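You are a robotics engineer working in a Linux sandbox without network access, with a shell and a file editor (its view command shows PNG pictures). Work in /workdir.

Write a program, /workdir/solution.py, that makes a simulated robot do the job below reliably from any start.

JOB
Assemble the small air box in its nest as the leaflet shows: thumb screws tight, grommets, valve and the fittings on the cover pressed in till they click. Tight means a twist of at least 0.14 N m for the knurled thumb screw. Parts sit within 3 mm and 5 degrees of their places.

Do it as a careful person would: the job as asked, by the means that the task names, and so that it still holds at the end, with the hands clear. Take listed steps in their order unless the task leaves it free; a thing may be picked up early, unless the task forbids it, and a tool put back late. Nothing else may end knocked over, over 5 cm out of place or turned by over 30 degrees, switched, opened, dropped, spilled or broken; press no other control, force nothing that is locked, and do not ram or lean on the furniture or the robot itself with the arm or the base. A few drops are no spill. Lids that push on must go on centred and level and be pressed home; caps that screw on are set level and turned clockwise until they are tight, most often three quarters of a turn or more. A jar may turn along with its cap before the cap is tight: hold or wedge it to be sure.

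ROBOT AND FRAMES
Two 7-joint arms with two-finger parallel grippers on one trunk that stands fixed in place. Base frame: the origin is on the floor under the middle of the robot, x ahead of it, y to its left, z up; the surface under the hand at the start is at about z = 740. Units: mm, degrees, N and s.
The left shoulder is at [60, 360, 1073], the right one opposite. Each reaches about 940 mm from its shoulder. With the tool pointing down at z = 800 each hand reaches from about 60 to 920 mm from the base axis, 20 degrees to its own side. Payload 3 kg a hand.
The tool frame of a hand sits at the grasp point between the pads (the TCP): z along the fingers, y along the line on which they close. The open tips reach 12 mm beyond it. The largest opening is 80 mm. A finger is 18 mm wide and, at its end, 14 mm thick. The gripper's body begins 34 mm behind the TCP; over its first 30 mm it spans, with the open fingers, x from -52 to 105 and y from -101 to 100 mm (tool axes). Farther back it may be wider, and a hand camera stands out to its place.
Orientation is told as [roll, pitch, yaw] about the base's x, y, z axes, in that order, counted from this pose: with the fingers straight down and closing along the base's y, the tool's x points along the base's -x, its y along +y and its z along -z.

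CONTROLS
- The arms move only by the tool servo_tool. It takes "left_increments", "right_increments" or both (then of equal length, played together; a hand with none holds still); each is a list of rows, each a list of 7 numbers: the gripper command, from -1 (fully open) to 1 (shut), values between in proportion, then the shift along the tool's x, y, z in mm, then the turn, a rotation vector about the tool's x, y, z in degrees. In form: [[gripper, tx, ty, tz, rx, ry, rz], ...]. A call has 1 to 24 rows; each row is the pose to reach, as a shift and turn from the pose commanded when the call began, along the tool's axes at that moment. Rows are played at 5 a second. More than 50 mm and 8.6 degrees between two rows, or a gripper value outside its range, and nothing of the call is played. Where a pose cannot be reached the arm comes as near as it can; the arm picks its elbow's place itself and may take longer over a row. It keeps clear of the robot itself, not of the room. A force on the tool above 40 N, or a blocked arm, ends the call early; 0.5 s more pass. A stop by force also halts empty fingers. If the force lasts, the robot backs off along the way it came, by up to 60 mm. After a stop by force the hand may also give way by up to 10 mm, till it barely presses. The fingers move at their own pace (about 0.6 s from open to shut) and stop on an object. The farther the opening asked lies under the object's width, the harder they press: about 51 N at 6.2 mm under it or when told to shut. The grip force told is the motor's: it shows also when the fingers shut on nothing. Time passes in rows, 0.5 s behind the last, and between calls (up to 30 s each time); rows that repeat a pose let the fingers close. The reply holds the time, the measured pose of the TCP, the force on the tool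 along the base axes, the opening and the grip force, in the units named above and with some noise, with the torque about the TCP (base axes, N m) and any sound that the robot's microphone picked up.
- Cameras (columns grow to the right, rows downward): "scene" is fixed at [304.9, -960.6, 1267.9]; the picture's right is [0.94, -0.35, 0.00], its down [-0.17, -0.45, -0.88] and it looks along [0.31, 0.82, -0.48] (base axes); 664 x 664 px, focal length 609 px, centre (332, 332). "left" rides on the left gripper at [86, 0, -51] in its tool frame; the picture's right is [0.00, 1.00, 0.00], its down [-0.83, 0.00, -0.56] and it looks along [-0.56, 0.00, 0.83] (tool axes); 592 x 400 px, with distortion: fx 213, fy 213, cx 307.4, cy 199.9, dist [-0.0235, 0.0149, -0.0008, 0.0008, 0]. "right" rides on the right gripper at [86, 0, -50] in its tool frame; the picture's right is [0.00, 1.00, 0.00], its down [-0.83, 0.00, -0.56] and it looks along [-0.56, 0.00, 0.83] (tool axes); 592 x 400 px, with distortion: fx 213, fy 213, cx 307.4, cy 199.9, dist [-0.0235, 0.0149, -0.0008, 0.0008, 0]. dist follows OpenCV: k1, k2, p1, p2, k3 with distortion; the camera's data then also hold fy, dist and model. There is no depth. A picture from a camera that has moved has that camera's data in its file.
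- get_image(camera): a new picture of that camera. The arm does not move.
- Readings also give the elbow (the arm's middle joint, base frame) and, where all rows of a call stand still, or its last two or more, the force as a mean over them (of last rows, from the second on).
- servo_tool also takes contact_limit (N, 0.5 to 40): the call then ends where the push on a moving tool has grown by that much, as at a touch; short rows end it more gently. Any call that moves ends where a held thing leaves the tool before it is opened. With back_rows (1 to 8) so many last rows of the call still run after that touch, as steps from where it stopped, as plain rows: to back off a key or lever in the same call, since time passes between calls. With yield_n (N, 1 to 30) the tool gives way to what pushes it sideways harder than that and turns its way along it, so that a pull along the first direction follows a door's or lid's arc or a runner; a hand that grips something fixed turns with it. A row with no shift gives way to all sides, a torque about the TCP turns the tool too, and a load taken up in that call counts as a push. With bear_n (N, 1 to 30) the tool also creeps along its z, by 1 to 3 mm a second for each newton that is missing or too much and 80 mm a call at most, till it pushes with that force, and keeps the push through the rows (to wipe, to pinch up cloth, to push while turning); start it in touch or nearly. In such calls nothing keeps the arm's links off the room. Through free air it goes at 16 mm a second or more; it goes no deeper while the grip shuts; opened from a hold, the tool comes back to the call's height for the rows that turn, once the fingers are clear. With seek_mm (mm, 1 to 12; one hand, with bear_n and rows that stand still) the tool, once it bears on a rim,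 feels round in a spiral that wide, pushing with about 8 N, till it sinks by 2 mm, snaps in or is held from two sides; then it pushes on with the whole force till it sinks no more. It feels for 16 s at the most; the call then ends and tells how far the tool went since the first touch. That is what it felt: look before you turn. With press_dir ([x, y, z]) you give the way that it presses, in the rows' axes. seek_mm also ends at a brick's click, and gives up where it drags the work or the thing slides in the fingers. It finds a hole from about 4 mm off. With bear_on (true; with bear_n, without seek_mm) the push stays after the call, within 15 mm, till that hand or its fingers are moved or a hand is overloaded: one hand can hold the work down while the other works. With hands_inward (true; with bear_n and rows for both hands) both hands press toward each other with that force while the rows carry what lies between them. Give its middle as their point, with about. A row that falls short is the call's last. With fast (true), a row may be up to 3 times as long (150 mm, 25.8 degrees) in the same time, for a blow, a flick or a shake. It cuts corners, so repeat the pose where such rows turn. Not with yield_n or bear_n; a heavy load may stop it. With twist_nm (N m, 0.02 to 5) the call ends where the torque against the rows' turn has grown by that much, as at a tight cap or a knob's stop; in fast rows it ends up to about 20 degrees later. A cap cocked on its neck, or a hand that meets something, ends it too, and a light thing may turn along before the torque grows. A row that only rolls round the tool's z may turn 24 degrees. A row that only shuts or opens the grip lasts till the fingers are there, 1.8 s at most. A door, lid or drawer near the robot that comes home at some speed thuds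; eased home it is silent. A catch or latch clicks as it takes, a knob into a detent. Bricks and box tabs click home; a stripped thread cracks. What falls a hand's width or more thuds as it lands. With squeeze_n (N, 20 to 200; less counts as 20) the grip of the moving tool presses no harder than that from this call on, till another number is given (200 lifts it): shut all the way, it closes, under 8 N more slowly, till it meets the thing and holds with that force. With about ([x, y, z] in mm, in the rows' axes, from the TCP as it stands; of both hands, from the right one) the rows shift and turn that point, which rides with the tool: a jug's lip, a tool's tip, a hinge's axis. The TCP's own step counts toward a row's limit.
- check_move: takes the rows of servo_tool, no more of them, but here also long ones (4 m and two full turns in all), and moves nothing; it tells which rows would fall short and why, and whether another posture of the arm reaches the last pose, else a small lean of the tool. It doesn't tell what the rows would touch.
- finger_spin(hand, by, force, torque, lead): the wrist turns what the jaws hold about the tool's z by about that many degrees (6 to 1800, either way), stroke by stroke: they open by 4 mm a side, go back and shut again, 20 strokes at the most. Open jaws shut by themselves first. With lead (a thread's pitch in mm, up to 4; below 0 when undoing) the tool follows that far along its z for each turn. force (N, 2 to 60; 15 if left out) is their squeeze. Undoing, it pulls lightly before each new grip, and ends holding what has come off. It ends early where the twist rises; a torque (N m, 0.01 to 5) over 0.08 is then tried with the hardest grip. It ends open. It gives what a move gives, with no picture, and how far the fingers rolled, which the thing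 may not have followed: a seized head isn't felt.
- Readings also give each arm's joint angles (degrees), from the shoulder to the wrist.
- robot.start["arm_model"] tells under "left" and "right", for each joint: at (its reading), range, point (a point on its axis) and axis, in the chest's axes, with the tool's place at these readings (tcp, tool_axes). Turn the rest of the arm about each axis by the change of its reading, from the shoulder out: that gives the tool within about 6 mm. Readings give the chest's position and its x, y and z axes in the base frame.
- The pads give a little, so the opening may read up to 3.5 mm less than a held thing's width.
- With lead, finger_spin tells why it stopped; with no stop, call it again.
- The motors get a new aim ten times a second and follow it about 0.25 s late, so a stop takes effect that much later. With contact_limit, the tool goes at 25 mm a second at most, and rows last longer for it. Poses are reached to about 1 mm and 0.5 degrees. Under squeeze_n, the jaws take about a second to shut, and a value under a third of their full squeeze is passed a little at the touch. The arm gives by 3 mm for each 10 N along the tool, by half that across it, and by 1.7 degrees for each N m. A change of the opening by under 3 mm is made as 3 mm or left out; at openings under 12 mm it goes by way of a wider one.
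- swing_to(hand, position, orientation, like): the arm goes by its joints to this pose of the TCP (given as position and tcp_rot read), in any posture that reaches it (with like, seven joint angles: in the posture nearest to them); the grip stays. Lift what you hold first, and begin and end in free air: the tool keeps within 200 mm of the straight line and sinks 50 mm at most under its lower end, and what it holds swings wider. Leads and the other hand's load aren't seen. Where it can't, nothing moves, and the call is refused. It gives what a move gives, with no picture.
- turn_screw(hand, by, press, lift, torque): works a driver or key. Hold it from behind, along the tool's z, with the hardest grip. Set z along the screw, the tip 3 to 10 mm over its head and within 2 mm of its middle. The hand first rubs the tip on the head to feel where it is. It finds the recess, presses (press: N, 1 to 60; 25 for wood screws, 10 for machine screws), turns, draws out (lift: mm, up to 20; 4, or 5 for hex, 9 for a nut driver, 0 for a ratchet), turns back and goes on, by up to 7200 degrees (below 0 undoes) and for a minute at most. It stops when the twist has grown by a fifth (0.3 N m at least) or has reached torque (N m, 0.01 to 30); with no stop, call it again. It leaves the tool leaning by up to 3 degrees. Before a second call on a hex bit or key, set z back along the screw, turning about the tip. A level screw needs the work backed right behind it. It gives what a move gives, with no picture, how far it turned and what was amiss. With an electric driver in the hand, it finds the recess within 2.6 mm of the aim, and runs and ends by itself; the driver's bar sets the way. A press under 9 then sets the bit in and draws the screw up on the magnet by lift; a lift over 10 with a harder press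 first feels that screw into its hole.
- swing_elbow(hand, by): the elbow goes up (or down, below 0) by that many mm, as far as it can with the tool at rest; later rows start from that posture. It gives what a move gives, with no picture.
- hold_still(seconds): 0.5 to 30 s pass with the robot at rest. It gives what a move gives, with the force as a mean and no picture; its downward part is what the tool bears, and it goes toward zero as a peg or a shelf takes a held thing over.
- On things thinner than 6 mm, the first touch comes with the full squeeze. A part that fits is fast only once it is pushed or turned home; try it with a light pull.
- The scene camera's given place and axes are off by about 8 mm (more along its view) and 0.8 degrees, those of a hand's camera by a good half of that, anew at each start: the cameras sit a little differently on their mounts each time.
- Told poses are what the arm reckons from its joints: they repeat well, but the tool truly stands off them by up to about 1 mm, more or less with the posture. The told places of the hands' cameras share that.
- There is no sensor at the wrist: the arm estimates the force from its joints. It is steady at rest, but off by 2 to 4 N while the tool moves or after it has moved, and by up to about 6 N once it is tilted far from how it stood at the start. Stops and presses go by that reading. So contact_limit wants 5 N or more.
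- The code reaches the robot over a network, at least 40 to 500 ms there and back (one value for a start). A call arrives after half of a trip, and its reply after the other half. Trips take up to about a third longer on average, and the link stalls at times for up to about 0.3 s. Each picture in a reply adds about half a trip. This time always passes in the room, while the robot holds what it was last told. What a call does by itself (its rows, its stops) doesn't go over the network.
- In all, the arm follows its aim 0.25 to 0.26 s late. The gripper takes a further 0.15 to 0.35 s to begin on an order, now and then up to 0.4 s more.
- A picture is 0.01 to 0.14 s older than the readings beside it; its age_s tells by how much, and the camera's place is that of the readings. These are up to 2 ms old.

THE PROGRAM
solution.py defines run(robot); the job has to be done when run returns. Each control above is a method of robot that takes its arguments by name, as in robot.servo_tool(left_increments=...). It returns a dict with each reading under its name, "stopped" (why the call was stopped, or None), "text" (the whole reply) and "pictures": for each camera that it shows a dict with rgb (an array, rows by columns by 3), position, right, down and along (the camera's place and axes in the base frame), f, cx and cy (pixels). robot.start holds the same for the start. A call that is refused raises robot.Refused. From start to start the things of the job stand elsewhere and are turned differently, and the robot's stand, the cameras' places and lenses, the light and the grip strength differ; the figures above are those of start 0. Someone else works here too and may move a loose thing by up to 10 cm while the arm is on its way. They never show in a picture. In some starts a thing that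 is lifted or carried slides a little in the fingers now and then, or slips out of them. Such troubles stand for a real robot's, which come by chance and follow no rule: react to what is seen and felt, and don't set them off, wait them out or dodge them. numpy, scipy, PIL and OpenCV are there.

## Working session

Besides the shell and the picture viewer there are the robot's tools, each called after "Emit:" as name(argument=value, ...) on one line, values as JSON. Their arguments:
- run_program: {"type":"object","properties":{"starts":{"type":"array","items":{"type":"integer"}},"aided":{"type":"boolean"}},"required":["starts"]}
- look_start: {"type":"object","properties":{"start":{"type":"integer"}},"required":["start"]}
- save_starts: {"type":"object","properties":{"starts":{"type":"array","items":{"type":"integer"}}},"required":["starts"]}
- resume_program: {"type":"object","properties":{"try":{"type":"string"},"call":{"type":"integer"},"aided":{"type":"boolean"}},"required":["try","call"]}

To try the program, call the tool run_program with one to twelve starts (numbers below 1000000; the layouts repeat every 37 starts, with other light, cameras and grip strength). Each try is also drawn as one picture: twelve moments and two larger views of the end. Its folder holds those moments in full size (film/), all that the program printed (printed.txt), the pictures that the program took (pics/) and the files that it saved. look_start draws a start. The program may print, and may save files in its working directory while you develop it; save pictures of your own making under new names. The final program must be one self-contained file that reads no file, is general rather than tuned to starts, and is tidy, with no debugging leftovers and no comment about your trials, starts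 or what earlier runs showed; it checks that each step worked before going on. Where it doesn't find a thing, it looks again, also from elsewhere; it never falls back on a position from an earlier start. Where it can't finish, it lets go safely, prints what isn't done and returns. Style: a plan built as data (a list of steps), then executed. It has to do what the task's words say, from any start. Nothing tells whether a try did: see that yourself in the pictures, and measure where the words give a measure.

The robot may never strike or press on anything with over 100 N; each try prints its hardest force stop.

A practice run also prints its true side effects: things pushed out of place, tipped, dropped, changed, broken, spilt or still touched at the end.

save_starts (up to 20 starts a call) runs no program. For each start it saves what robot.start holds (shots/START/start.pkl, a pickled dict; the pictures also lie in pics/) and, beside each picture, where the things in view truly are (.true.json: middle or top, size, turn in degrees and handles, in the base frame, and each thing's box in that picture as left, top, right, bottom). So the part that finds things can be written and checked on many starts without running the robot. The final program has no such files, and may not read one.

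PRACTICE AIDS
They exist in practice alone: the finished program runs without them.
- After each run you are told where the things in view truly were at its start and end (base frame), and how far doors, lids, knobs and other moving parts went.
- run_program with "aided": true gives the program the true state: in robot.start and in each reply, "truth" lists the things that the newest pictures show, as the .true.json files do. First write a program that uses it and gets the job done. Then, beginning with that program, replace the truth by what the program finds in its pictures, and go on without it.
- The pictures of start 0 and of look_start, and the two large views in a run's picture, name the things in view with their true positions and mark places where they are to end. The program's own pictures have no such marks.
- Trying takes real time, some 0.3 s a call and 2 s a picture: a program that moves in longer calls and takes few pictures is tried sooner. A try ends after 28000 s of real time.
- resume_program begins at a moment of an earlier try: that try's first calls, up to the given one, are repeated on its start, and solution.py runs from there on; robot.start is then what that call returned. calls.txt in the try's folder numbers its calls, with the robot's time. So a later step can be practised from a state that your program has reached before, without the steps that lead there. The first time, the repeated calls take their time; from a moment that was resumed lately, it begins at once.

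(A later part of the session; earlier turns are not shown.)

```bash
cd /workdir; cat src/80_run.py; cat src/65_bench.py; cat exp/debug.py
```

```text
# ------------------------------------------------------------------- the plan

def steps(seats, *actions):
    return [(action, seat) for seat in seats for action in actions]


GROMMETS = [Seat("grommet", "housing", flat(*ear, 17), entry=7.8, let_go=3, push=30, rest=1.5) for ear in EARS]
BUSHES = [Seat("bush", "housing", flat(*ear, 18.5), entry=16.9, let_go=7, push=25) for ear in EARS]
BAFFLE = Seat("baffle", "housing", flat(-18, 0, 11), entry=22.3, let_go=1)
VALVE = Seat("valve", "housing", flat(*VALVE_BOSS, 12), entry=7.3, let_go=1, push=30, rest=5.1)
GRID = Seat("grid", "housing", flat(0, 0, 33.7), entry=28.3, let_go=1)
FILTER = Seat("filter", "housing", flat(0, 0, 44), entry=18, let_go=1)
COVER = Seat("cover", "housing", flat(0, 0, 63.1), entry=4.5, let_go=0.5)
SCREWS = [Seat("screw", "cover", flat(*LUGS[k], -0.6), entry=10.6, let_go=4.5) for k in (0, 3, 1, 2)]
FITTINGS = [Seat("bung", "cover", flat(*BUNG_BOSS, 24), entry=7.5, let_go=2, push=30, rest=5.6),
            Seat("elbow", "cover", flat(*ELBOW_BOSS, 24, 180), entry=7.5, let_go=2, push=30, rest=5.6),
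            Seat("sensor", "cover", flat(*SENSOR_BOSS, 25.1, -90), entry=6.6, let_go=2, push=30, rest=4.5),
            Seat("straightener", "cover", flat(*TUBE, 43.9), entry=13.7, let_go=2, push=8),
            Seat("cap", "cover", flat(*TUBE, 48.1), entry=9.5, let_go=2, push=30, rest=1.3)]

PLAN = [
    (Job.survey,),
    *steps(GROMMETS + BUSHES, Job.fit_part, Job.press),
    *steps([BAFFLE], Job.fit_part),
    *steps([VALVE], Job.fit_part, Job.press),
    *steps([GRID, FILTER, COVER], Job.fit_part),
    *steps(SCREWS, Job.fit_part, Job.run_down),
    *steps(SCREWS, Job.tighten),
    *steps(FITTINGS, Job.fit_part, Job.press),
    (Job.hands_clear,),
]
ATTEMPTS = 10


def attempt(job, action, *seat):
    """Carries out a step, or else recovers from the setback. After a pop, all that was pressed in is pressed again."""
    try:
        action(job, *seat)
        job.done.add((action, *seat))
    except (Setback, job.arms[0].robot.Refused) as setback:
        print(f"{action.__name__}: {setback}")
        job.recover()
    for arm in (arm for arm in job.arms if "pop" in arm.heard):
        arm.heard.remove("pop")
        job.done -= {step for step in job.done if Job.press in step}


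def run(robot):
    job, tries = Job(robot, Counter(step[1].kind for step in PLAN if Job.fit_part in step)), Counter()
    while (to_do := [step for step in PLAN if step not in job.done]) and tries[to_do[0]] < ATTEMPTS:
        tries[to_do[0]] += 1
        attempt(job, *to_do[0])
    if to_do:
        attempt(job, Job.hands_clear)
        print("Not done:", ", ".join(" ".join([action.__name__] + [s.kind for s in seat]) for action, *seat in to_do[:-1]))
    else:
        print("The air box is assembled.")

# ------------------------------------------------------------------ the bench

OPTICS = np.array([(0, 1, 0), (-0.83, 0, -0.56), (-0.56, 0, 0.83)])     # a hand camera's right, down and along
SIGHT = turn(Y, -20) @ Z        # the middle of what it sees beyond the fingers
HAND = np.vstack([BODY[::3], finger_points(80)[::9], finger_points(12)[::9]])
HEADROOM = 66                   # hands and loads travel this far over the table at least, clear of anything not yet seen
FIXED = ("housing", "trays", *SCENERY)


def viewpoint(eye, yaw, lean):
    R = turn(Z, yaw) @ turn(Y, lean) @ DOWN
    return frame(eye - R @ CAMERA, R)


def around(point, reach):
    """The part of the bench within reach of a point."""
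    return (max(point[0] - reach, BENCH[0]), min(point[0] + reach, BENCH[1]),
            max(point[1] - reach, BENCH[2]), min(point[1] + reach, BENCH[3]))


class Bench:
    """What is known of the things on the bench, and the means to get about among them and to look at them."""

    def __init__(self, robot, wanted):
        self.arms, self.wanted = [Arm(robot, side) for side in ("left", "right")], wanted
        self.things, self.fitted, self.refuted, self.last_seen = [], [], [], {}
        self.obscure = set()        # kinds of which the whole bench has shown no clear one

    def the(self, kind):
        return next(t for t in self.things if t.kind == kind)

    def loose(self, kind=None):
        return [t for t in self.things if t.kind not in FIXED and t not in self.fitted and kind in (None, t.kind)]

    def missing(self, kind):
        return self.wanted[kind] - sum(t.kind == kind for t in self.things)

    def beside(self, thing):
        return [t for t in self.things if t is not thing and np.linalg.norm(t.middle - thing.middle) < t.shape.radius + thing.shape.radius + 50]

    def relief(self, *without):
        return Relief(t for t in self.things if t not in without)

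    def nearer_arm(self, point):
        return self.arms[int(point[1] < self.the("housing").pose[1, 3])]

    @staticmethod
    def clear(poses, points, relief):
        lowest = np.min(poses[:, 2, :3] @ points.T, 1) + poses[:, 2, 3]
        return (relief.spare(poses, points, 24) > 12) & (lowest > TABLE + HEADROOM)

    def go(self, arm, goal, opening=None):
        """Up, across at the lowest safe height, and down."""
        points, relief = np.vstack([HAND, arm.held.skin[::5]]) if arm.held else HAND, self.relief()
        detour = frame((450, (arm.pose[1, 3] + goal[1, 3]) / 2, 0), DOWN)
        for via, height in itertools.product(([], [detour]), np.arange(TABLE + HEADROOM, 1100, 15)):
            corners = [raised(T, max(height - T[2, 3], 0)) for T in (arm.pose, *via, goal)]
            across = corners[:1] + [T for pair in itertools.pairwise(corners) for T in arm.chain.sweep(*pair)]
            if self.clear(np.array(across), points, relief).all() and arm.chain.solve(np.array(across))[1][1:].min() > -1:
                if corners[0][2, 3] > arm.pose[2, 3]:
                    arm.move(corners[0])
                arm.raise_elbow()
                arm.follow(across[1:] + (corners[-1:] + between(corners[-1], goal, 30) if height > goal[2, 3] else []), opening)
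                return
        raise Setback(f"no way for the {arm.side} hand")

    def park(self, arm):
        if gap(arm.pose, arm.home)[0] > 20:
            self.go(arm, arm.home, 80)
            if abs(arm.joints[2]) > 45:
                arm.unwind()

    def travel(self, arm, goal, opening=None):
        """One arm works at a time: the other makes way first. An arm whose shoulder has wound up goes by way of home."""
        self.park(self.arms[arm is self.arms[0]])
        if abs(arm.joints[2]) > 110 and not arm.held:
            self.park(arm)
        self.go(arm, goal, opening)

    def look_round(self, arm, points, distances, count, relief):
        """So many pictures that show the points well and from different sides."""
        cells = np.unique(np.round((points - points.mean(0))[:, :2] / (0.45 * distances[0])), axis=0, return_inverse=True)[1].ravel()
        aims = np.array([points[cells == k].mean(0) for k in range(cells.max() + 1)])
        R = (turn(Z, np.arange(0, 360, 30))[:, None] @ turn(Y, np.array([-25, -8, 10])) @ DOWN).reshape(-1, 3, 3)
        tools = np.concatenate([frame(aims[:, None] - R @ (CAMERA + d * SIGHT), R).reshape(-1, 4, 4) for d in distances])
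        tools = tools[(arm.chain.solve(tools)[1] > 8) & self.clear(tools, HAND, self.relief())]
        postures, points = arm.chain.solve(np.concatenate([tools, [arm.pose]]))[0], points.astype("f4")
        rays = points - (tools[:, None, :3, :3] @ CAMERA + tools[:, None, :3, 3]).astype("f4")
        right, down, along = np.moveaxis(rays @ (tools[:, :3, :3] @ OPTICS.T).astype("f4"), -1, 0)
        shown = (abs(right) < 1.05 * along) & (down > -0.8 * along) & (down < 0.22 * along)
        for share in (0.03, 0.06, 0.1, 0.15, 0.21, 0.28, 0.4):
            shown &= relief.at(points - share * rays) < points[:, 2] - share * rays[..., 2]
        worth, rays = shown * np.minimum(distances[0] / np.linalg.norm(rays, axis=-1), 1) ** 2, unit(rays)
        gains, chosen = worth / (1 + abs(postures[:-1] - postures[-1]).max(1, keepdims=True) / 500).astype("f4"), []
        while len(chosen) < count and gains.any():
            chosen.append(np.argmax(gains.sum(1)))
            gains *= 1 - worth[chosen[-1]] * (0.3 + 0.7 * np.sum(rays * rays[chosen[-1]], -1).clip(0) ** 6)
            gains[chosen[-1]] = 0
        views, here = [], -1
        while chosen:
            here = min(chosen, key=lambda c: max(gap(arm.pose, tools[c])[0] / 5, *abs(postures[c] - postures[here])))
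            chosen.remove(here)
            with contextlib.suppress(Setback):
                self.travel(arm, tools[here], 80)
                views.append(arm.look())
        return views

    def look_over(self, box, distance, count, arms):
        """Pictures of a region, each arm taking the part on its side."""
        relief, points = self.relief(), lattice(box, [8], distance / 6).reshape(-1, 3).astype(float)
        points = points[Relief(t for t in self.things if t.kind in SCENERY).at(points, 10) == TABLE]
        points[:, 2] += relief.at(points)
        shares = [points[[len(arms) == 1 or self.nearer_arm(p) is arm for p in points]] for arm in arms]
        return [view for arm, share in zip(arms, shares) if len(share)
                for view in self.look_round(arm, share, (distance, 1.3 * distance), round(count * len(share) / len(points)), relief)]

    def survey(self):
        """Finds the nest, corrects the cameras on it, and finds the parts."""
        views = []
        for arm, ys in ((self.arms[1], (-140, 30)), (self.arms[0], (300, 120)), (self.arms[1], (-330, -60))):
            for x, y in ((470, ys[0]), (600, ys[0]), (600, ys[1]), (470, ys[1])):
                self.travel(arm, viewpoint((x, y, TABLE + 220), 0, 15), 80)
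                views.append(arm.look())
            station = find_station(views)
            if station[0].score > 0.2:
                break
        else:
            raise Setback("the housing is not to be seen")
        self.things = station + [Thing("room", SHAPES["room"], station[0].pose)] \
            + [Thing("leaflet", SHAPES["leaflet"], station[0].pose @ flat(x, 230, 0)) for x in (-28, 28)]
        x, y = station[0].pose[:2, 3]
        box = (x - 290, x + 380, y - 590, y + 500)
        views += self.look_over(box, 225, 40, self.arms[::-1])
        calibrate(station, [v for v in views if np.linalg.norm(station[1].skin[::9] - v.eye, axis=1).min() < 270
                            or np.linalg.norm(station[0].middle - v.eye) < 270])
        self.the("room").pose, leaflet = station[0].pose, find_leaflet(views, station[0].pose)
        if leaflet.score > LIKELY:      # or else all the space in which it may stand is kept clear of
            self.things[3:] = [leaflet]
        self.take_stock(views, box)

    def take_stock(self, views, box, first=None):
        """Looks in pictures of a region for the parts that are missing."""
        for kind in (k for k in LARGE if k in self.wanted and self.missing(k)):
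            thing = find_large(kind, views, self.things)
            if thing and thing.score > LIKELY:
                self.things.append(thing)
        wanted = {k: self.missing(k) for k in sorted(SMALL, key=lambda k: k != first)}
        self.things += find_small(wanted, views, self.things, box, self.refuted)

    def measured(self, thing, views):
        """A loose thing as new pictures show it."""
        others = self.beside(thing)
        views = nearest_views(thing, views, 5, others)
        if thing.kind in LARGE:
            return fit(thing, views, others, (9, 6, 4, 3, 2, 1.5))
        relief = self.relief(thing)
        again = judged(fit(thing, views, others), views, others, relief)
        return max(at_rest(again, views, others, relief), best_near(thing.kind, thing.skin.mean(0), views, others, relief),
                   key=lambda t: t.score)

    def forget(self, thing):
        self.things.remove(thing)
        self.last_seen[thing.kind] = thing.middle

    def examine(self, arm, thing):
        """Has a close look at a loose thing, and at what stands beside it. False if that doesn't bear it out."""
        distances = np.array((150, 190, 240) if thing.shape.radius > 50 else (125, 155, 195, 250))
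        seen, views, least = thing, [], LIKELY if thing.kind in self.obscure or thing.kind in LARGE else CLEAR
        for count, farther in ((3, 0), (4, 12)):
            views += self.look_round(arm, seen.skin[::len(seen.skin) // 30], distances + farther, count, self.relief(thing))
            seen = self.measured(thing, views)
            if not 0.27 < seen.score < 0.46:
                break
        for other in set(self.beside(thing)) & set(self.loose()):
            other.pose = self.sighted(other, views).pose
        if seen.score < least:
            self.forget(thing)
            self.refuted.append(thing)
            return False
        thing.pose, thing.score = seen.pose, seen.score
        return True

    def sighted(self, thing, views):
        """A thing whose pose is known well, as the hand sees it from where it is now."""
        seen = fit(thing, views, self.beside(thing), (4, 3, 2, 1.5), NEARLY, thing)
        return seen if seen.score > LIKELY and gap(seen.pose, thing.pose)[0] < 4 else thing

    def search(self, kind):
        """Looks for a part, first where one was last seen and then all over the bench. Pauses after each patch."""
        origin = self.the("housing").middle
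        last = self.last_seen.get(kind, origin)
        patches = [origin + (x, y, 0) for x in (-180, 40, 260) for y in range(-520, 521, 260)]
        for middle in [last] * (kind in self.last_seen) + sorted(patches, key=lambda p: np.linalg.norm(p - last)):
            box = around(middle, 150)
            views = self.look_over(box, 175, 8, [self.nearer_arm(middle)])
            for thing in (t for t in self.loose() if np.all(abs(t.middle - middle)[:2] < 140)):
                if self.measured(thing, views).score < (LIKELY if thing.kind in LARGE else CLEAR):
                    self.forget(thing)
            self.take_stock(views, box, kind)
            yield

# ======================= development only =======================
import pickle,time,os,resource,sys
np.set_printoptions(precision=1,suppress=True,linewidth=200)
LOG=open('log.txt','w'); ST=dict(call=0,job=None,views=[],step=-1)
def log(*a):
    j=ST['job']; t=max(x.reply['t'] for x in j.arms) if j else 0
    print(f'[{ST["call"]} {t:.0f}s]',*a,file=LOG,flush=True)
class Counting:
    def __init__(s,r): s.r=r; s.start=r.start; s.Refused=r.Refused
    def __getattr__(s,n):
        def f(**k):
            ST['call']+=1; r=getattr(s.r,n)(**k)
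            if n.startswith('swing'): log('     ',n)
            if r.get('heard'): log('     heard',r['heard'])
            if r.get('stopped') and 'changed by as much' not in r['stopped']: log('     stopped:',r['stopped'][:200])
            for key in r:
                if 'out of reach' in key and n!='swing_elbow': log('     ',key,r[key],r.get(key.split()[0]+'_joint angles'))
            for side in ('left','right'):
                q=r.get(side+'_joint angles')
                if q is not None and (abs(q[2])>90)!=ST.get(side,False): ST[side]=abs(q[2])>90; log('      posture',side,q)
            return r
        return f
def loc(p): return place(inverse(ST['job'].the('housing').pose),p)
def dT(T):
    R=T[:3,:3]; l=angle(R[:,2],-Z); return f"{'u' if R[2,0]>0 else 'd'}{l:.0f}"+(f"r{abs(angle(R[:,1],Z)-90):.0f}" if abs(R[2,1])>.1 else '')+f"y{heading(T@frame(R=DOWN)):.0f}"
def dt(t): return f'{t.kind}{t.middle} t{tilt(t.pose):.0f} s{t.score:.2f}'
def wrap(cls,name,before=None,after=None):
    f=getattr(cls,name)
    @functools.wraps(f)
    def g(*a,**k):
        c=before(*a,**k) if before else None
        r=f(*a,**k)
        if after: after(c,r,*a,**k)
        return r
    setattr(cls,name,g)
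def _look(c,v,arm):
    j=ST['job']; v.call=ST['call']
    ST['views'].append(dict(call=ST['call'],side=arm.side,tool=arm.told,opening=arm.opening,mount=(arm.rig.mount,arm.rig.offset),who=sys._getframe(2).f_code.co_name,
        things=[(t.kind,t.pose.astype('f4')) for t in j.things],held=arm.held and (arm.held.kind,arm.held.pose)))
    with open('looks.pkl','ab') as f: pickle.dump(ST['views'].pop(),f)
wrap(Arm,'look',after=_look)
wrap(Arm,'feel',after=lambda c,r,arm,T:log(f'    feel {r:.1f} z{arm.pose[2,3]:.1f} xy{(arm.pose-T)[:2,3]}','touch' if arm.trouble else ''))
wrap(Arm,'bear',lambda arm,*a,**k:arm.pose,lambda c,r,arm,*a,**k:log(f'    bear{a}{k or ""} d{(arm.pose-c)[:3,3]} z{arm.pose[2,3]:.1f} F{arm.force}'))
wrap(Arm,'read',after=lambda c,r,arm,rep:(setattr(arm,'force',np.array(rep[arm.side+'_force'])),'fingers rolled' in rep and log('    spin',rep['fingers rolled'],f'z{arm.pose[2,3]:.1f}')))
wrap(Bench,'take_stock',lambda j,*a:list(j.things),lambda c,r,j,v,*a:log(f'  stock({len(v)} views):',*[dt(t) for t in j.things if t not in c],'| missing',[k for k in j.wanted if j.missing(k)]))
wrap(Bench,'look_over',lambda j,box,*a:log('  look over',np.round(box)))
wrap(Bench,'measured',after=lambda c,r,j,t,v:log('  measured',dt(r),'local',loc(r.middle),'moved %.1f %.0f'%(np.linalg.norm(r.middle-t.middle),angle(r.pose[:3,2],t.pose[:3,2])),f'(was s{t.score:.2f})'))
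wrap(Bench,'examine',after=lambda c,r,j,arm,t:r or log('  REFUTED',dt(t)))
wrap(Bench,'sighted',after=lambda c,r,j,t,v:t.kind in('housing','cover','trays') and log(f'    sighted {t.kind} {(r.pose-t.pose)[:3,3]} {heading(r.pose)-heading(t.pose):.1f} s{r.score:.2f} n{len(v)}' if r is not t else f'    sighted {t.kind} FAILED'))
wrap(Job,'way',after=lambda c,r,j,*a:log('  way',r and ' > '.join(f'{"LR"[m.arm]}{"*"*m.start.pinched} w{m.width:.0f}/{m.opening:.0f} {dT(m.take)}-{dT(m.give)} t{tilt(m.end.thing.pose):.0f}{"H"*bool(m.end.seat)} ({m.effort:.1f}/{m.price:.1f})' for m in r)))
wrap(Job,'check_load',lambda j,arm,v:arm.held,lambda c,r,j,arm,v:log(f'    load {arm.held.middle-c.middle} {rotvec(arm.held.pose[:3,:3]@c.pose[:3,:3].T)}',f's{arm.held.score:.2f}' if arm.held is not c else 'NOFIT',f'w{arm.opening} gf{arm.grip_force}'))
wrap(Job,'grip',after=lambda c,r,j,arm,k,w:log(f'    grip {bool(r)} w{arm.opening}/{w:.1f} gf{arm.grip_force}'))
wrap(Job,'insert',lambda j,arm,s,b=None:log('  insert'))
wrap(Job,'set_down',lambda j,*a:log('  set_down'))
wrap(Job,'release',after=lambda c,r,j,*a:log('  released at',loc(r.pose[:3,3]),'tilt %.1f'%tilt(r.pose)))
wrap(Job,'check_seat',after=lambda c,r,j,arm,t,s:log('  seat',(inverse(j.seated(s).pose)@t.pose)[:3,3],'tilt %.1f yaw %.2f'%(tilt(t.pose),heading(inverse(r)@t.pose))))
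def _play(c,r,arm,poses,*a,**k):
    if sys._getframe(2).f_code.co_name=='tighten': log(f'    turn {heading(c)-heading(arm.pose):.0f} tz{-arm.torque[2]:.2f} gf{arm.grip_force}')
wrap(Arm,'play',lambda arm,*a,**k:arm.pose,_play)
wrap(Arm,'jaws',after=lambda c,r,arm,o,**k:sys._getframe(2).f_code.co_name=='tighten' and log(f'    jaws {o} tz{-arm.torque[2]:.2f}'))
_print=print
def print(*a,**k):
    if 'file' not in k: log('!!',*a)
    _print(*a,**k)
SEATS=list(dict.fromkeys(s[1] for s in PLAN if len(s)>1))
def state(j):
    ix=j.things.index
    return dict(things=[(t.kind,t.pose,t.score) for t in j.things],fitted=[ix(t) for t in j.fitted],seats=[(SEATS.index(s),ix(t),j.arms.index(a)) for s,(t,a) in j.filled.items()],mounts=[(a.rig.mount,a.rig.offset) for a in j.arms],sore=j.sore,last=j.last_seen,call=ST['call'],start=ST['start'],done=[PLAN.index(s) for s in j.done],heard=[a.heard for a in j.arms])
def restore(j,d):
    if 'seats' not in d:
        old=[*range(11),11,11,12,12,13,13,14,14,11,12,13,14,*range(15,20)]; d['seats']=[(old[s],t,a) for s,t,a in d['filled']]; full=[SEATS[s[0]] for s in d['seats']]
        d['done']=[0]+[n for n,s in enumerate(PLAN) if s[-1] in full and (s[0] is not Job.tighten or RESUME[1]>22)]
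    j.things=[Thing(k,SHAPES[k],T,s) for k,T,s in d['things']]; j.fitted=[j.things[i] for i in d['fitted']]; j.filled={SEATS[s]:(j.things[t],j.arms[a]) for s,t,a in d['seats']}; j.last_seen=d['last']; j.done={PLAN[n] for n in d['done']}
    for a,m,h in zip(j.arms,d['mounts'],d.get('heard',[set(),set()])): a.rig.mount,a.rig.offset=m; a.heard=h
def run(robot):
    d=RESUME and pickle.load(open(f'/workdir/runs/{RESUME[0]}/state{RESUME[1]}.pkl','rb'))
    if d: robot.start={**d['start'],**robot.start}; ST['call']=d['call']
    ST['start']={k:v for k,v in robot.start.items() if k not in('pictures','truth')}
    job=Job(Counting(robot),Counter(step[1].kind for step in PLAN if Job.fit_part in step)); ST['job']=job; tries=Counter()
    if d: restore(job,d)
    while (to_do:=[s for s in PLAN if s not in job.done]) and tries[to_do[0]]<ATTEMPTS:
        step=to_do[0]; n=PLAN.index(step); tries[step]+=1
        if n>=STOP or os.path.exists('stop') or os.path.exists('../stop'): break
        if n and not os.path.exists(f'state{n}.pkl'): job.arms[0].play([job.arms[0].pose]); pickle.dump(state(job),open(f'state{n}.pkl','wb'))
        log(f'STEP {n} {step[0].__name__} {step[-1].kind if len(step)>1 else ""} try {tries[step]} cpu {time.process_time():.0f}'); attempt(job,*step)
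        if n==0: log('leaflet',[(loc(t.pose[:3,3]),round(t.score,2)) for t in job.things if t.kind=='leaflet'],'mounts',*[(a.rig.mount[:3,3],rotvec(a.rig.mount[:3,:3]),a.rig.offset) for a in job.arms])
    if to_do: attempt(job,Job.hands_clear)
    print(f'FAILED at {n}' if to_do else 'DONE',f't={job.arms[1].reply["t"]:.0f} cpu={time.process_time():.0f} mem={resource.getrusage(0).ru_maxrss/1e3:.0f}')
```

```bash
cd /workdir; cat src/60_plan.py; cat src/25_parts.py
```

```text
# ------------------------------------------------------------ planning grasps

@dataclass(frozen=True)
class Grip:
    """Two faces of a part: their middle, the part's axis that joins them, their distance and half their length."""
    middle: tuple
    axis: str
    width: float
    half: float
    price: float = 0.0


@dataclass(frozen=True)
class Handling:
    """How a kind of part is gripped and set down."""
    grips: tuple
    symmetry: int = 24      # how many turns about its axis look alike
    rests: tuple = (0, 90)  # the tilts at which it may be set down on the table
    rights: float = 8       # how far off such a tilt it may be let go
    squeeze: float = 30
    squash: float = 0       # for soft parts: the share of their width to which the jaws close
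    large: bool = False
    holes: tuple = ()       # where its underside comes to lie when it is stood in a hole of the trays


def waist(z0, z1, width, price=0.0):
    return Grip((0, 0, (z0 + z1) / 2), "y", width, (z1 - z0) / 2, price)


def ends(height, half):
    return Grip((0, 0, height / 2), "z", height, half, 0.8)


HANDLING = {
    "grommet": Handling((waist(10.1, 18, 21.6), waist(0, 10, 13, 0.8), ends(18, 6)), rests=(0, 90, 180), rights=16, squash=0.7),
    "bush": Handling((waist(17.1, 25, 13.4), waist(2, 14, 7.2, 0.8), ends(25, 3.5)), rests=(80,), rights=16),
    "valve": Handling((waist(8, 18, 15.5), waist(0, 8, 9.2, 0.8), ends(18, 4.5)), rests=(0, 90, 180), squash=0.76),
    "baffle": Handling((Grip((0, 0, 17.8), "x", 11.5, 4.2), *(Grip((0, s * 32, 16), "x", 2.5, 5, 1.5) for s in SIGNS)), 2, (0,), 0),
    "grid": Handling((waist(1, 9, 10.7), *(Grip((s * 42, 0, 5), "y", 10.7, 4, 1.5) for s in SIGNS),
                      *(Grip((0, s * 53.8, 4.6), "y", 3.5, 4, 4) for s in SIGNS),
                      *(Grip((s * 27.9, t * 18, 4.5), "x", 2.5, 3.5, 4) for s in SIGNS for t in SIGNS)),
                     2, (0,), 0, 40, large=True),
    "filter": Handling((waist(23.5, 36, 10.5),), 2, (0,), 0, 40, large=True),
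    "cover": Handling((Grip((*TUBE, 48), "x", 44, 9),), 1, (0,), 0, 50, large=True),
    "screw": Handling((waist(32.6, 43, 21.3), waist(16.5, 27, 11, 0.8), ends(43, 2.4)), rests=(75,), rights=16, squeeze=40),
    "bung": Handling((waist(11, 21, 15.7), waist(0, 7, 10.5, 0.8), ends(21, 5)), rests=(0, 98, 180)),
    "elbow": Handling((waist(13, 27, 15.7), Grip((9, 0, 21.9), "x", 33.7, 5), ends(30.5, 5)), 1, (90,), squeeze=40,
                      holes=((254, 185, 4.3), (-24, 142.3, 11.3), (-120, 142.3, 11.3))),
    "sensor": Handling((waist(11.1, 24.1, 18.1), Grip((7, 0, 18.8), "x", 40, 4.3), ends(24.1, 4.3)), 1, (0, 90), squeeze=40),
    "straightener": Handling((waist(14, 26, 11.9), waist(0, 13.5, 39.2, 0.8)), rests=(0,)),
    "cap": Handling((waist(12.8, 26.2, 41.3), waist(2, 12, 55.1, 1.5)), rests=(0,)),
}
OPENINGS = ((14, 0), (8, 0.4), (4.5, 1.5))      # how much wider than the part the jaws may open, and at what price

@functools.cache
def grasps_of(kind):
    """The ways to grip a part: tool poses in its frame, widths, and prices for how poorly the pads lie on it."""
    handling, found = HANDLING[kind], []
    for grip in handling.grips:
        closing, boxes = {"x": turn(Z, 90), "y": np.eye(3), "z": turn(X, 90)}[grip.axis], finger_boxes(grip.width + 1)
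        skin = SHAPES[kind].skin - grip.middle
        skin = skin[(abs(skin @ closing[:, 1]) > grip.width / 2) & (np.linalg.norm(skin, axis=1) < 65)]
        leans = np.arange(-180, 180, 15 if grip.price else 7.5)
        leans = leans[abs(leans) < (5 if grip.axis == "z" and handling.symmetry > 2 else 50 if handling.large else 181)]
        flips = (0, 180) if handling.symmetry == 1 or grip.axis == "z" else (0,)
        for flip, lean, x, z in itertools.product(flips, leans, (0, -2.5, 2.5, -5, 5), (5.5, 7.5, 9.5, 11.5)):
            R = closing @ turn(Z, flip) @ turn(Y, lean) @ DOWN
            line = np.linspace(-grip.half, grip.half, 21)[:, None] * (closing[:, 2] @ R) + (x, 0, z)
            on_pad = np.mean((abs(line[:, 0]) < 9) & (line[:, 2] < TIP))
            points = (skin @ R + (x, 0, z))[:, None]
            if on_pad * grip.half > 1.6 and not np.all((points > boxes[:, 0] - 0.3) & (points < boxes[:, 1] + 0.3), -1).any():
                found.append((frame(grip.middle - R @ (x, 0, z), R), grip.width,
                              grip.price + 3 * (1 - on_pad) ** 2 + 0.2 * (x / 5) ** 2 + 0.02 * z))
    return tuple(map(np.array, zip(*found)))


@dataclass(eq=False)
class Site:
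    """Where a part is, or is to go, and for each arm and grasp the price, pose and opening with which it is held there."""
    thing: Thing
    grasps: tuple
    prices: np.ndarray
    tools: np.ndarray
    openings: np.ndarray
    pinched: bool = False   # the hold is not on two faces, so the part may turn in it
    seat: object = None     # the seat that it is in, if it is in one


def stance_prices(tools, room, sore):
    """For each arm, the price of tool poses: for leaning, for being near its limits, and for having failed before."""
    lean, roll = angle(tools[:, :3, 2], -Z), angle(tools[:, :3, 1], Z) - 90
    failed = sum(np.all(abs(tools - tool)[:, :3] < (0.3, 0.3, 0.3, 20), (1, 2)) for tool in sore)
    return np.where(room > 0, 0.6 * (lean / 45) ** 2 + (roll / 22) ** 2 + 3 * failed + 1.5 * (1 - room / 15).clip(0) ** 2, np.inf)


def site(thing, arms, relief, sore=(), choice=None, slack=0, price=0.0):
    """Works out a site for a choice of grasps, or for all. The hand may lean off a grasp by up to the slack."""
    choice = choice or grasps_of(thing.kind)
    (grasps, widths, _), symmetry, pose = choice, HANDLING[thing.kind].symmetry, thing.pose
    if symmetry > 2:
        level = (Y if abs(tilt(pose) - 90) > 82 else np.cross(Z, pose[:3, 2])) @ pose[:3, :3]
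        pose = pose @ flat(0, 0, 0, np.degrees(np.arctan2(-level[0], level[1])))
    held = (pose @ frame(R=turn(Z, np.arange(symmetry) * 360 / symmetry)))[:, None] @ grasps
    k, held, relief = np.nonzero(held[..., 2, 2] < 0)[1], held[held[..., 2, 2] < 0], relief.near(thing.middle, [thing])
    found = Site(thing, choice, np.full((len(arms), len(grasps)), np.inf), np.zeros((len(arms), len(grasps), 4, 4)),
                 np.zeros((len(arms), len(grasps))))
    for off in range(-slack, slack + 1, 8):
        tools = held @ twisted(np.eye(4), turn(Y, off), 8 * Z)
        i = np.flatnonzero((angle(tools[:, :3, 2], -Z) < 84) & (abs(angle(tools[:, :3, 1], Z) - 90) < 40))
        i = i[relief.spare(tools[i], BODY[::11], 0) > 0]
        room = np.array([arm.chain.solve(tools[i])[1] for arm in arms])
        i, room = i[room.max(0) > 0], room[:, room.max(0) > 0]
        tools, fingers, openings = tools[i], np.full(len(i), np.inf), np.zeros(len(i))
        body = price + abs(off) / 11 + relief.crowding(tools, BODY, BODY_GRADES)
        for width, (wider, extra) in itertools.product(set(widths), OPENINGS):
            j, opening = np.flatnonzero((widths[k[i]] == width) & (body < np.inf) & (fingers > extra)), max(width + wider, 12)
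            tried = extra + relief.crowding(tools[j], finger_points(opening), FINGER_GRADES)
            j, tried = j[tried < fingers[j]], tried[tried < fingers[j]]
            fingers[j], openings[j] = tried, opening
        for a, prices in enumerate(body + fingers + stance_prices(tools, room, sore)):
            j = np.argsort(prices)
            j = j[np.unique(k[i][j], return_index=True)[1]]
            j = j[prices[j] < found.prices[a, k[i][j]]]
            found.prices[a, k[i][j]], found.tools[a, k[i][j]], found.openings[a, k[i][j]] = prices[j], tools[j], openings[j]
    return found


def pad_contacts(points):
    """For sets of points in the tool frame: their least and greatest y between the pads, and a price for a poor hold."""
    x, y, z = np.moveaxis(points, -1, 0)
    inside, ends, centres, price = np.minimum(9 - abs(x), np.minimum(TIP - z, z + 6)), [], [], 0
    for sign in (-1, 1):
        outer, pad, core = (np.where(inside > margin, sign * y, -99) for margin in (-1.2, 0, 1.8))
        weights = np.exp((pad - pad.max(1, keepdims=True)) / 0.6)
        ends.append(sign * pad.max(1))
        centres.append(np.c_[np.sum(weights * x, 1), np.sum(weights * z, 1)] / weights.sum(1, keepdims=True))
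        slope, depth = (outer.max(1) - core.max(1)) / 3, np.max(inside * (weights > 0.25), 1)
        price += 4 * slope ** 2 + 0.1 * (6.5 - depth).clip(0) ** 2
    width = ends[1] - ends[0]
    askew = np.linalg.norm(centres[1] - centres[0], axis=1) / np.maximum(width, 1)
    return *ends, np.minimum(price + 5 * askew ** 2, 60) + 3 * (6.5 - width).clip(0, 9)


def pinch(thing, arms, bare, sore, random):
    """A site for a part in a tight spot, with one hold: the best that a random search over the hand's poses finds."""
    def crowding(relief, poses, points, grades):
        prices = relief.crowding(poses, points, grades)
        prices[prices == np.inf] = 14 - relief.spare(poses[prices == np.inf], points[::3], grades[-1][0]).clip(-30, 0) / 2
        return prices

    def jaws(relief, tools, openings, grades):
        return np.max([crowding(relief, shifted(T, openings[:, None] / 2 * T[:, :3, 1]), finger, grades)
                       for T in (tools, tools @ flat(0, 0, 0, 180))], 0)

    def rate(genes):
        """A gene: yaw, lean and roll, a point near the fingertips, how far off centre the part is, and the play."""
        R = turn(Z, genes[:, 0]) @ turn(Y, genes[:, 1]) @ turn(X, genes[:, 2]) @ DOWN
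        tcp = genes[:, 3:6] - 8 * R[:, :, 2]
        low, high, hold = pad_contacts((skin - tcp[:, None].astype("f4")) @ R.astype("f4"))
        tools = frame(tcp + ((low + high) / 2 + genes[:, 6])[:, None] * R[:, :, 1], R)
        widths, play = (high - low).clip(0), genes[:, 7].clip(3, 14)
        openings = (widths + play + 2 * abs(genes[:, 6])).clip(12, 80)
        prices = hold + 0.3 * abs(genes[:, 6]) + 1.5 * ((14 - play) / 9.5) ** 3 + crowding(relief, tools, BODY, BODY_GRADES) \
            + jaws(relief, tools, openings, FINGER_GRADES) + 0.5 * jaws(bare, tools, widths, FINGER_GRADES[2:])
        room = np.array([arm.chain.solve(tools)[1] for arm in arms])
        return prices + stance_prices(tools, room.clip(0.01), sore) + (room <= 0) * (14 - room / 5), tools, widths, openings

    skin, finger = thing.skin.astype("f4"), finger_points(0)[finger_points(0)[:, 1] >= 0]
    bare, relief = bare.near(thing.middle), bare.near(thing.middle, [thing])
    genes = np.c_[random.uniform((0, -45, -35), (360, 70, 35), (3000, 3)), random.choice(skin, 3000), np.tile((0, 6), (3000, 1))]
    prices = np.concatenate([rate(batch)[0].min(0) for batch in np.split(genes, 6)])
    for count in np.geomspace(250, 8, 24).astype(int):      # each of the best goes on to the best of its offspring
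        genes, prices = genes[np.argsort(prices)[:count]], np.sort(prices)[:count]
        scales = random.choice((0.25, 0.6, 1.5), (500 // count, count, 1)) * (8, 6, 5, 1.8, 1.8, 1.8, 0.5, 2)
        brood = genes + scales * random.normal(size=scales.shape)
        tried = np.vstack([prices, rate(brood.reshape(-1, 8))[0].min(0).reshape(-1, count)])
        genes, prices = np.vstack([genes[None], brood])[tried.argmin(0), np.arange(count)], tried.min(0)
    best = genes[[np.argmin(prices)]]
    prices, tools, widths, openings = rate(best)
    grasps = inverse(thing.pose) @ tools @ frame(-best[0, 6] * Y)
    return Site(thing, (grasps, widths, np.zeros(1)), np.where(prices < 14, prices, np.inf),
                np.array([tools] * len(arms)), np.array([openings] * len(arms)), True)


@dataclass(eq=False)
class Move:
    """A part carried from one site to another with one grasp."""
    start: Site
    end: Site

    def __post_init__(self):
        prices = self.start.prices + self.end.prices + self.start.grasps[2]
        self.arm, k = np.unravel_index(np.argmin(prices), prices.shape)
        self.price, self.grasp, self.width = prices[self.arm, k], self.start.grasps[0][k], self.start.grasps[1][k]
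        self.effort = self.start.prices[self.arm, k] + self.start.grasps[2][k]
        self.take, self.opening, self.give = self.start.tools[self.arm, k], self.start.openings[self.arm, k], self.end.tools[self.arm, k]


def free_spots(kind, arms, relief, box, count=3):
    """Places on the table with much room around them, in easy reach of both arms if there are such."""
    points = lattice(box, [TABLE], 20).reshape(-1, 3).astype(float)
    room = np.sum([relief.at(points, within) == TABLE for within in range(20, 141, 20)], 0) * 20.0
    reach = np.array([arm.chain.solve(frame(points + 20 * Z, DOWN))[1] for arm in arms]).clip(-20, 20)
    worth = np.where(room > SHAPES[kind].radius + 10, room + 2 * reach.sum(0), -np.inf)
    for _ in range(count):
        if worth.max() > -np.inf:
            yield points[np.argmax(worth)]
            worth[np.linalg.norm(points - points[np.argmax(worth)], axis=1) < 110] = -np.inf


def resting(kind, spot, as_it_is=None):
    """The poses in which a part may be set down on a spot, with prices. It may also be let go as it is turned, a little above."""
    shape, handling = SHAPES[kind], HANDLING[kind]
    ways = [(turn(X, side * lean), 0) for lean in handling.rests for side in SIGNS[:1 + (handling.symmetry == 1 and lean > 0)]]
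    for lying, drop in ways + [(as_it_is, drop) for drop in (1, 6, 12) if as_it_is is not None]:
        for yaw in [0] if handling.symmetry > 2 and abs(lying[2, 2]) > 0.9999 else range(0, 360, 30):
            R = turn(Z, yaw) @ lying
            pose = frame(spot - R @ shape.middle * (1, 1, 0) + Z * (drop - np.min(shape.skin @ R[2])), R)
            yield Thing(kind, shape, pose), 2 * bool(drop) + drop / 3


def cheapest_way(starts, ends, stops=(), toll=2.0):
    """The cheapest chain of moves from one of the starts to one of the ends, by way of stops at a toll each.
    A stop is a pair of sites: for setting the part down, and for taking it up again."""
    def price(way):
        return sum(move.price + toll for move in way)

    ways, found = {start: [] for start in starts}, []
    for _ in range(3):
        found += [way + [Move(here, end)] for here, way in ways.items() for end in ends]
        ways = {up: min((way + [Move(here, down)] for here, way in ways.items()), key=price) for down, up in stops}
    return min((way for way in found if price(way) < np.inf), key=price, default=None)

# --------------------------------------------------------------------- parts
# A part's z points up once it is fitted, and its origin is the middle of its underside.

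SIGNS = (1, -1)
LUGS = [(70 * a, 77.1 * b) for a in SIGNS for b in SIGNS]
EARS = [(-118, -34), (118, -34), (118, 34)]
VALVE_BOSS, BUNG_BOSS, ELBOW_BOSS, SENSOR_BOSS, TUBE = (-55.9, -22.1), (-47.3, 27.6), (-57.6, -23.3), (-12.1, -18.1), (46, 0)


def walls(z0, z1, lx, ly, thick):
    """Four unseen walls inside a rectangle."""
    return [slab(z0, z1, lx - 6, thick, at=(0, s * (ly - thick) / 2), drawn=False) for s in SIGNS] \
        + [slab(z0, z1, thick, ly - 6, at=(s * (lx - thick) / 2, 0), drawn=False) for s in SIGNS]


def housing():
    pieces = [slab(0, 7.7, 282, 150.2, 7, colour="steel"), slab(7.7, 9.5, 178, 118, drawn=False),
              slab(59, 62, 195.7, 135.7, 11.8, solid=False), window(62, 174.5, 114.5, 7),
              rod(9.5, 19.3, 19.3, at=VALVE_BOSS), bore(19.3, 10.9, at=VALVE_BOSS),
              rod(-121, -88, 34, T=ALONG_X, at=(-33, 24)), slab(7.7, 22, 10, 20, at=(-96, -5), drawn=False),
              *walls(9.5, 59, 180, 120, 3), *walls(59, 62, 195.7, 135.7, 10.6)]
    for at in LUGS:
        pieces += [rod(45, 62.2, 17.5, at=at, sides=16), bore(62.2, 4.4, at=at, sides=16),
                   slab(7.7, 24, 30, 10, at=np.sign(at) * (62, 65.5), drawn=False)]
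    for x, y in EARS:
        pieces += [rod(21, 24.8, 29.8, at=(x, y)), bore(24.8, 15.5, at=(x, y)),
                   slab(21, 24.8, 28, 25, at=(np.sign(x) * 104, y), drawn=False),
                   slab(24.8, 36, 13, 25, at=(np.sign(x) * 96.5, y), drawn=False)]
    for x, s in itertools.product((-74, -21.2, -14.8, 30, 74), SIGNS):
        pieces.append(slab(9.5, 33.3, 2.7, 7, at=(x, s * 53.8)))
    return pieces


def cover():
    pieces = [slab(0, 7, 195.6, 135.6, 11.7), slab(7, 22.7, 180, 120, 11, taper=5), rod(22.7, 57.6, 44, at=TUBE),
              bore(57.6, 41.2, at=TUBE), slab(22.7, 31.7, 18.3, 24.1, 2, at=SENSOR_BOSS),
              window(31.7, 9.4, 13.5, deep=14, at=SENSOR_BOSS)]
    for at in LUGS:
        pieces += [rod(0, 10, 17.2, at=at, sides=16), bore(10, 6.1, at=at, sides=16)]
    for at in (BUNG_BOSS, ELBOW_BOSS):
        pieces += [rod(22.7, 31.5, 19, 16, at=at, sides=16), bore(31.5, 11.6, at=at, sides=16)]
    return pieces


def grid():
    pieces = [slab(0, 8.6, 171.1, 111.1, 6.7, solid=False), window(8.6, 164.1, 104.1, 3), slab(0, 9, 164, 10.7),
              *walls(0, 8.6, 171.1, 111.1, 3.5)]
    for s in SIGNS:
        pieces += [slab(0, 8, 2.5, 104, at=(s * 27.9, 0)), slab(0, 6, 1.8, 104, at=(s * 57.6, 0))]
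        pieces += [slab(0, 6, 54, 1.8, at=(s * 55, t * 27.8)) for t in SIGNS]
    return pieces


def trays():
    """The two trays that are screwed down behind the nest, in the housing's frame."""
    pieces = [slab(0, 19.3, 289.7, 95.9, 6, at=(0, 165.3)), slab(0, 12.3, 249.8, 95.7, 6, at=(290, 165.2)),
              window(12.3, 114.3, 3.6, deep=12, at=(231.8, 137.1)), window(12.3, 9.6, 13.6, deep=12, at=(198.2, 183.1)),
              bore(12.3, 13, at=(254, 185), sides=16)]
    for y, row in ((142.3, (15, 15, 15, 8.7, 8.7, 8.7)), (188.3, (11, 6.1, 6.1, 6.1, 6.1, 12.9))):
        pieces += [bore(19.3, d, at=(48 * k - 120, y), sides=16) for k, d in enumerate(row)]
    return pieces


def leaflet():
    """The leaflet on its stand, with some of its printed lines."""
    def strip(y0, y1, z):
        return np.array([(210, y1, z), (-210, y1, z), (-210, y0, z), (210, y0, z)])

    sheet = frame((0, 0, 5.3), turn(X, 60))
    return [Piece(strip(-2.5, 200, 0), strip(149, 153, 262.5), drawn=False), window(0, 420, 297, at=(0, 148.5), T=sheet),
            window(0, 402, 87, at=(0, 51.5), T=sheet), window(0, 160.8, 87, at=(-40.2, 51.5), T=sheet)]


def room():
    """The back wall and the two cartons at it, in the housing's frame."""
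    return [slab(0, 500, 1500, 20, at=(0, 447)), slab(0, 119, 142, 180, T=flat(610.3, 321.5, 0, 93.7), colour="card"),
            slab(0, 85, 130, 200, T=flat(-601.2, 330.8, 0, 83), colour="card")]


SHAPES = {
    "housing": Shape(housing(), 3),
    "trays": Shape(trays(), 4),
    "leaflet": Shape(leaflet(), 10),
    "room": Shape(room(), 25),
    "cover": Shape(cover(), 3),
    "grid": Shape(grid(), 3),
    "filter": Shape([slab(0, 19.9, 167.2, 106.2, 4, colour="paper"), slab(19.9, 22.7, 185.8, 125.7, 7.8, solid=False),
                     window(22.7, 161.8, 103.8, 3), *walls(19.9, 22.7, 185.8, 125.7, 11.5),
                     slab(19.9, 24.4, 110, 50, drawn=False), slab(22.7, 36, 50.9, 10.5)], 3),
    "baffle": Shape([slab(0, 21.4, 2.5, 111.5), slab(13.6, 22, 11.5, 39.2)]),
    "grommet": Shape(lathe((10.1, 13), (18, 21.6)) + [bore(18, 9.1)]),
    "bush": Shape(lathe((17.1, 7.2), (25, 13.4)) + [bore(25, 5.4)]),
    "valve": Shape(lathe((8, 9.2), (18, 15.5)) + [bore(18, 8.5)]),
    "screw": Shape(lathe((16.2, 4.9), (32.6, 11), (43, 21.3))),
    "bung": Shape(lathe((8, 10.5), (10, 19), (21, 15.7))),
    "straightener": Shape(lathe((13.5, 39.2), (26, 11.9))),
    "cap": Shape(lathe((1.5, 55.1), (12, 51.1), (26.2, 41.3))),
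    "elbow": Shape(lathe((8, 10.8), (10, 18.7), (27.5, 15.7), (30.5, 15.7, 10.7))
                   + [rod(0, 25.8, 10.6, T=ALONG_X, at=(-21.9, 0))]),
    "sensor": Shape([slab(0, 11.1, 12.6, 8.6), slab(11.1, 24.1, 26, 18.1), slab(14.5, 23.1, 14.1, 14.1, at=(20, 0), colour="blue")]),
}
```

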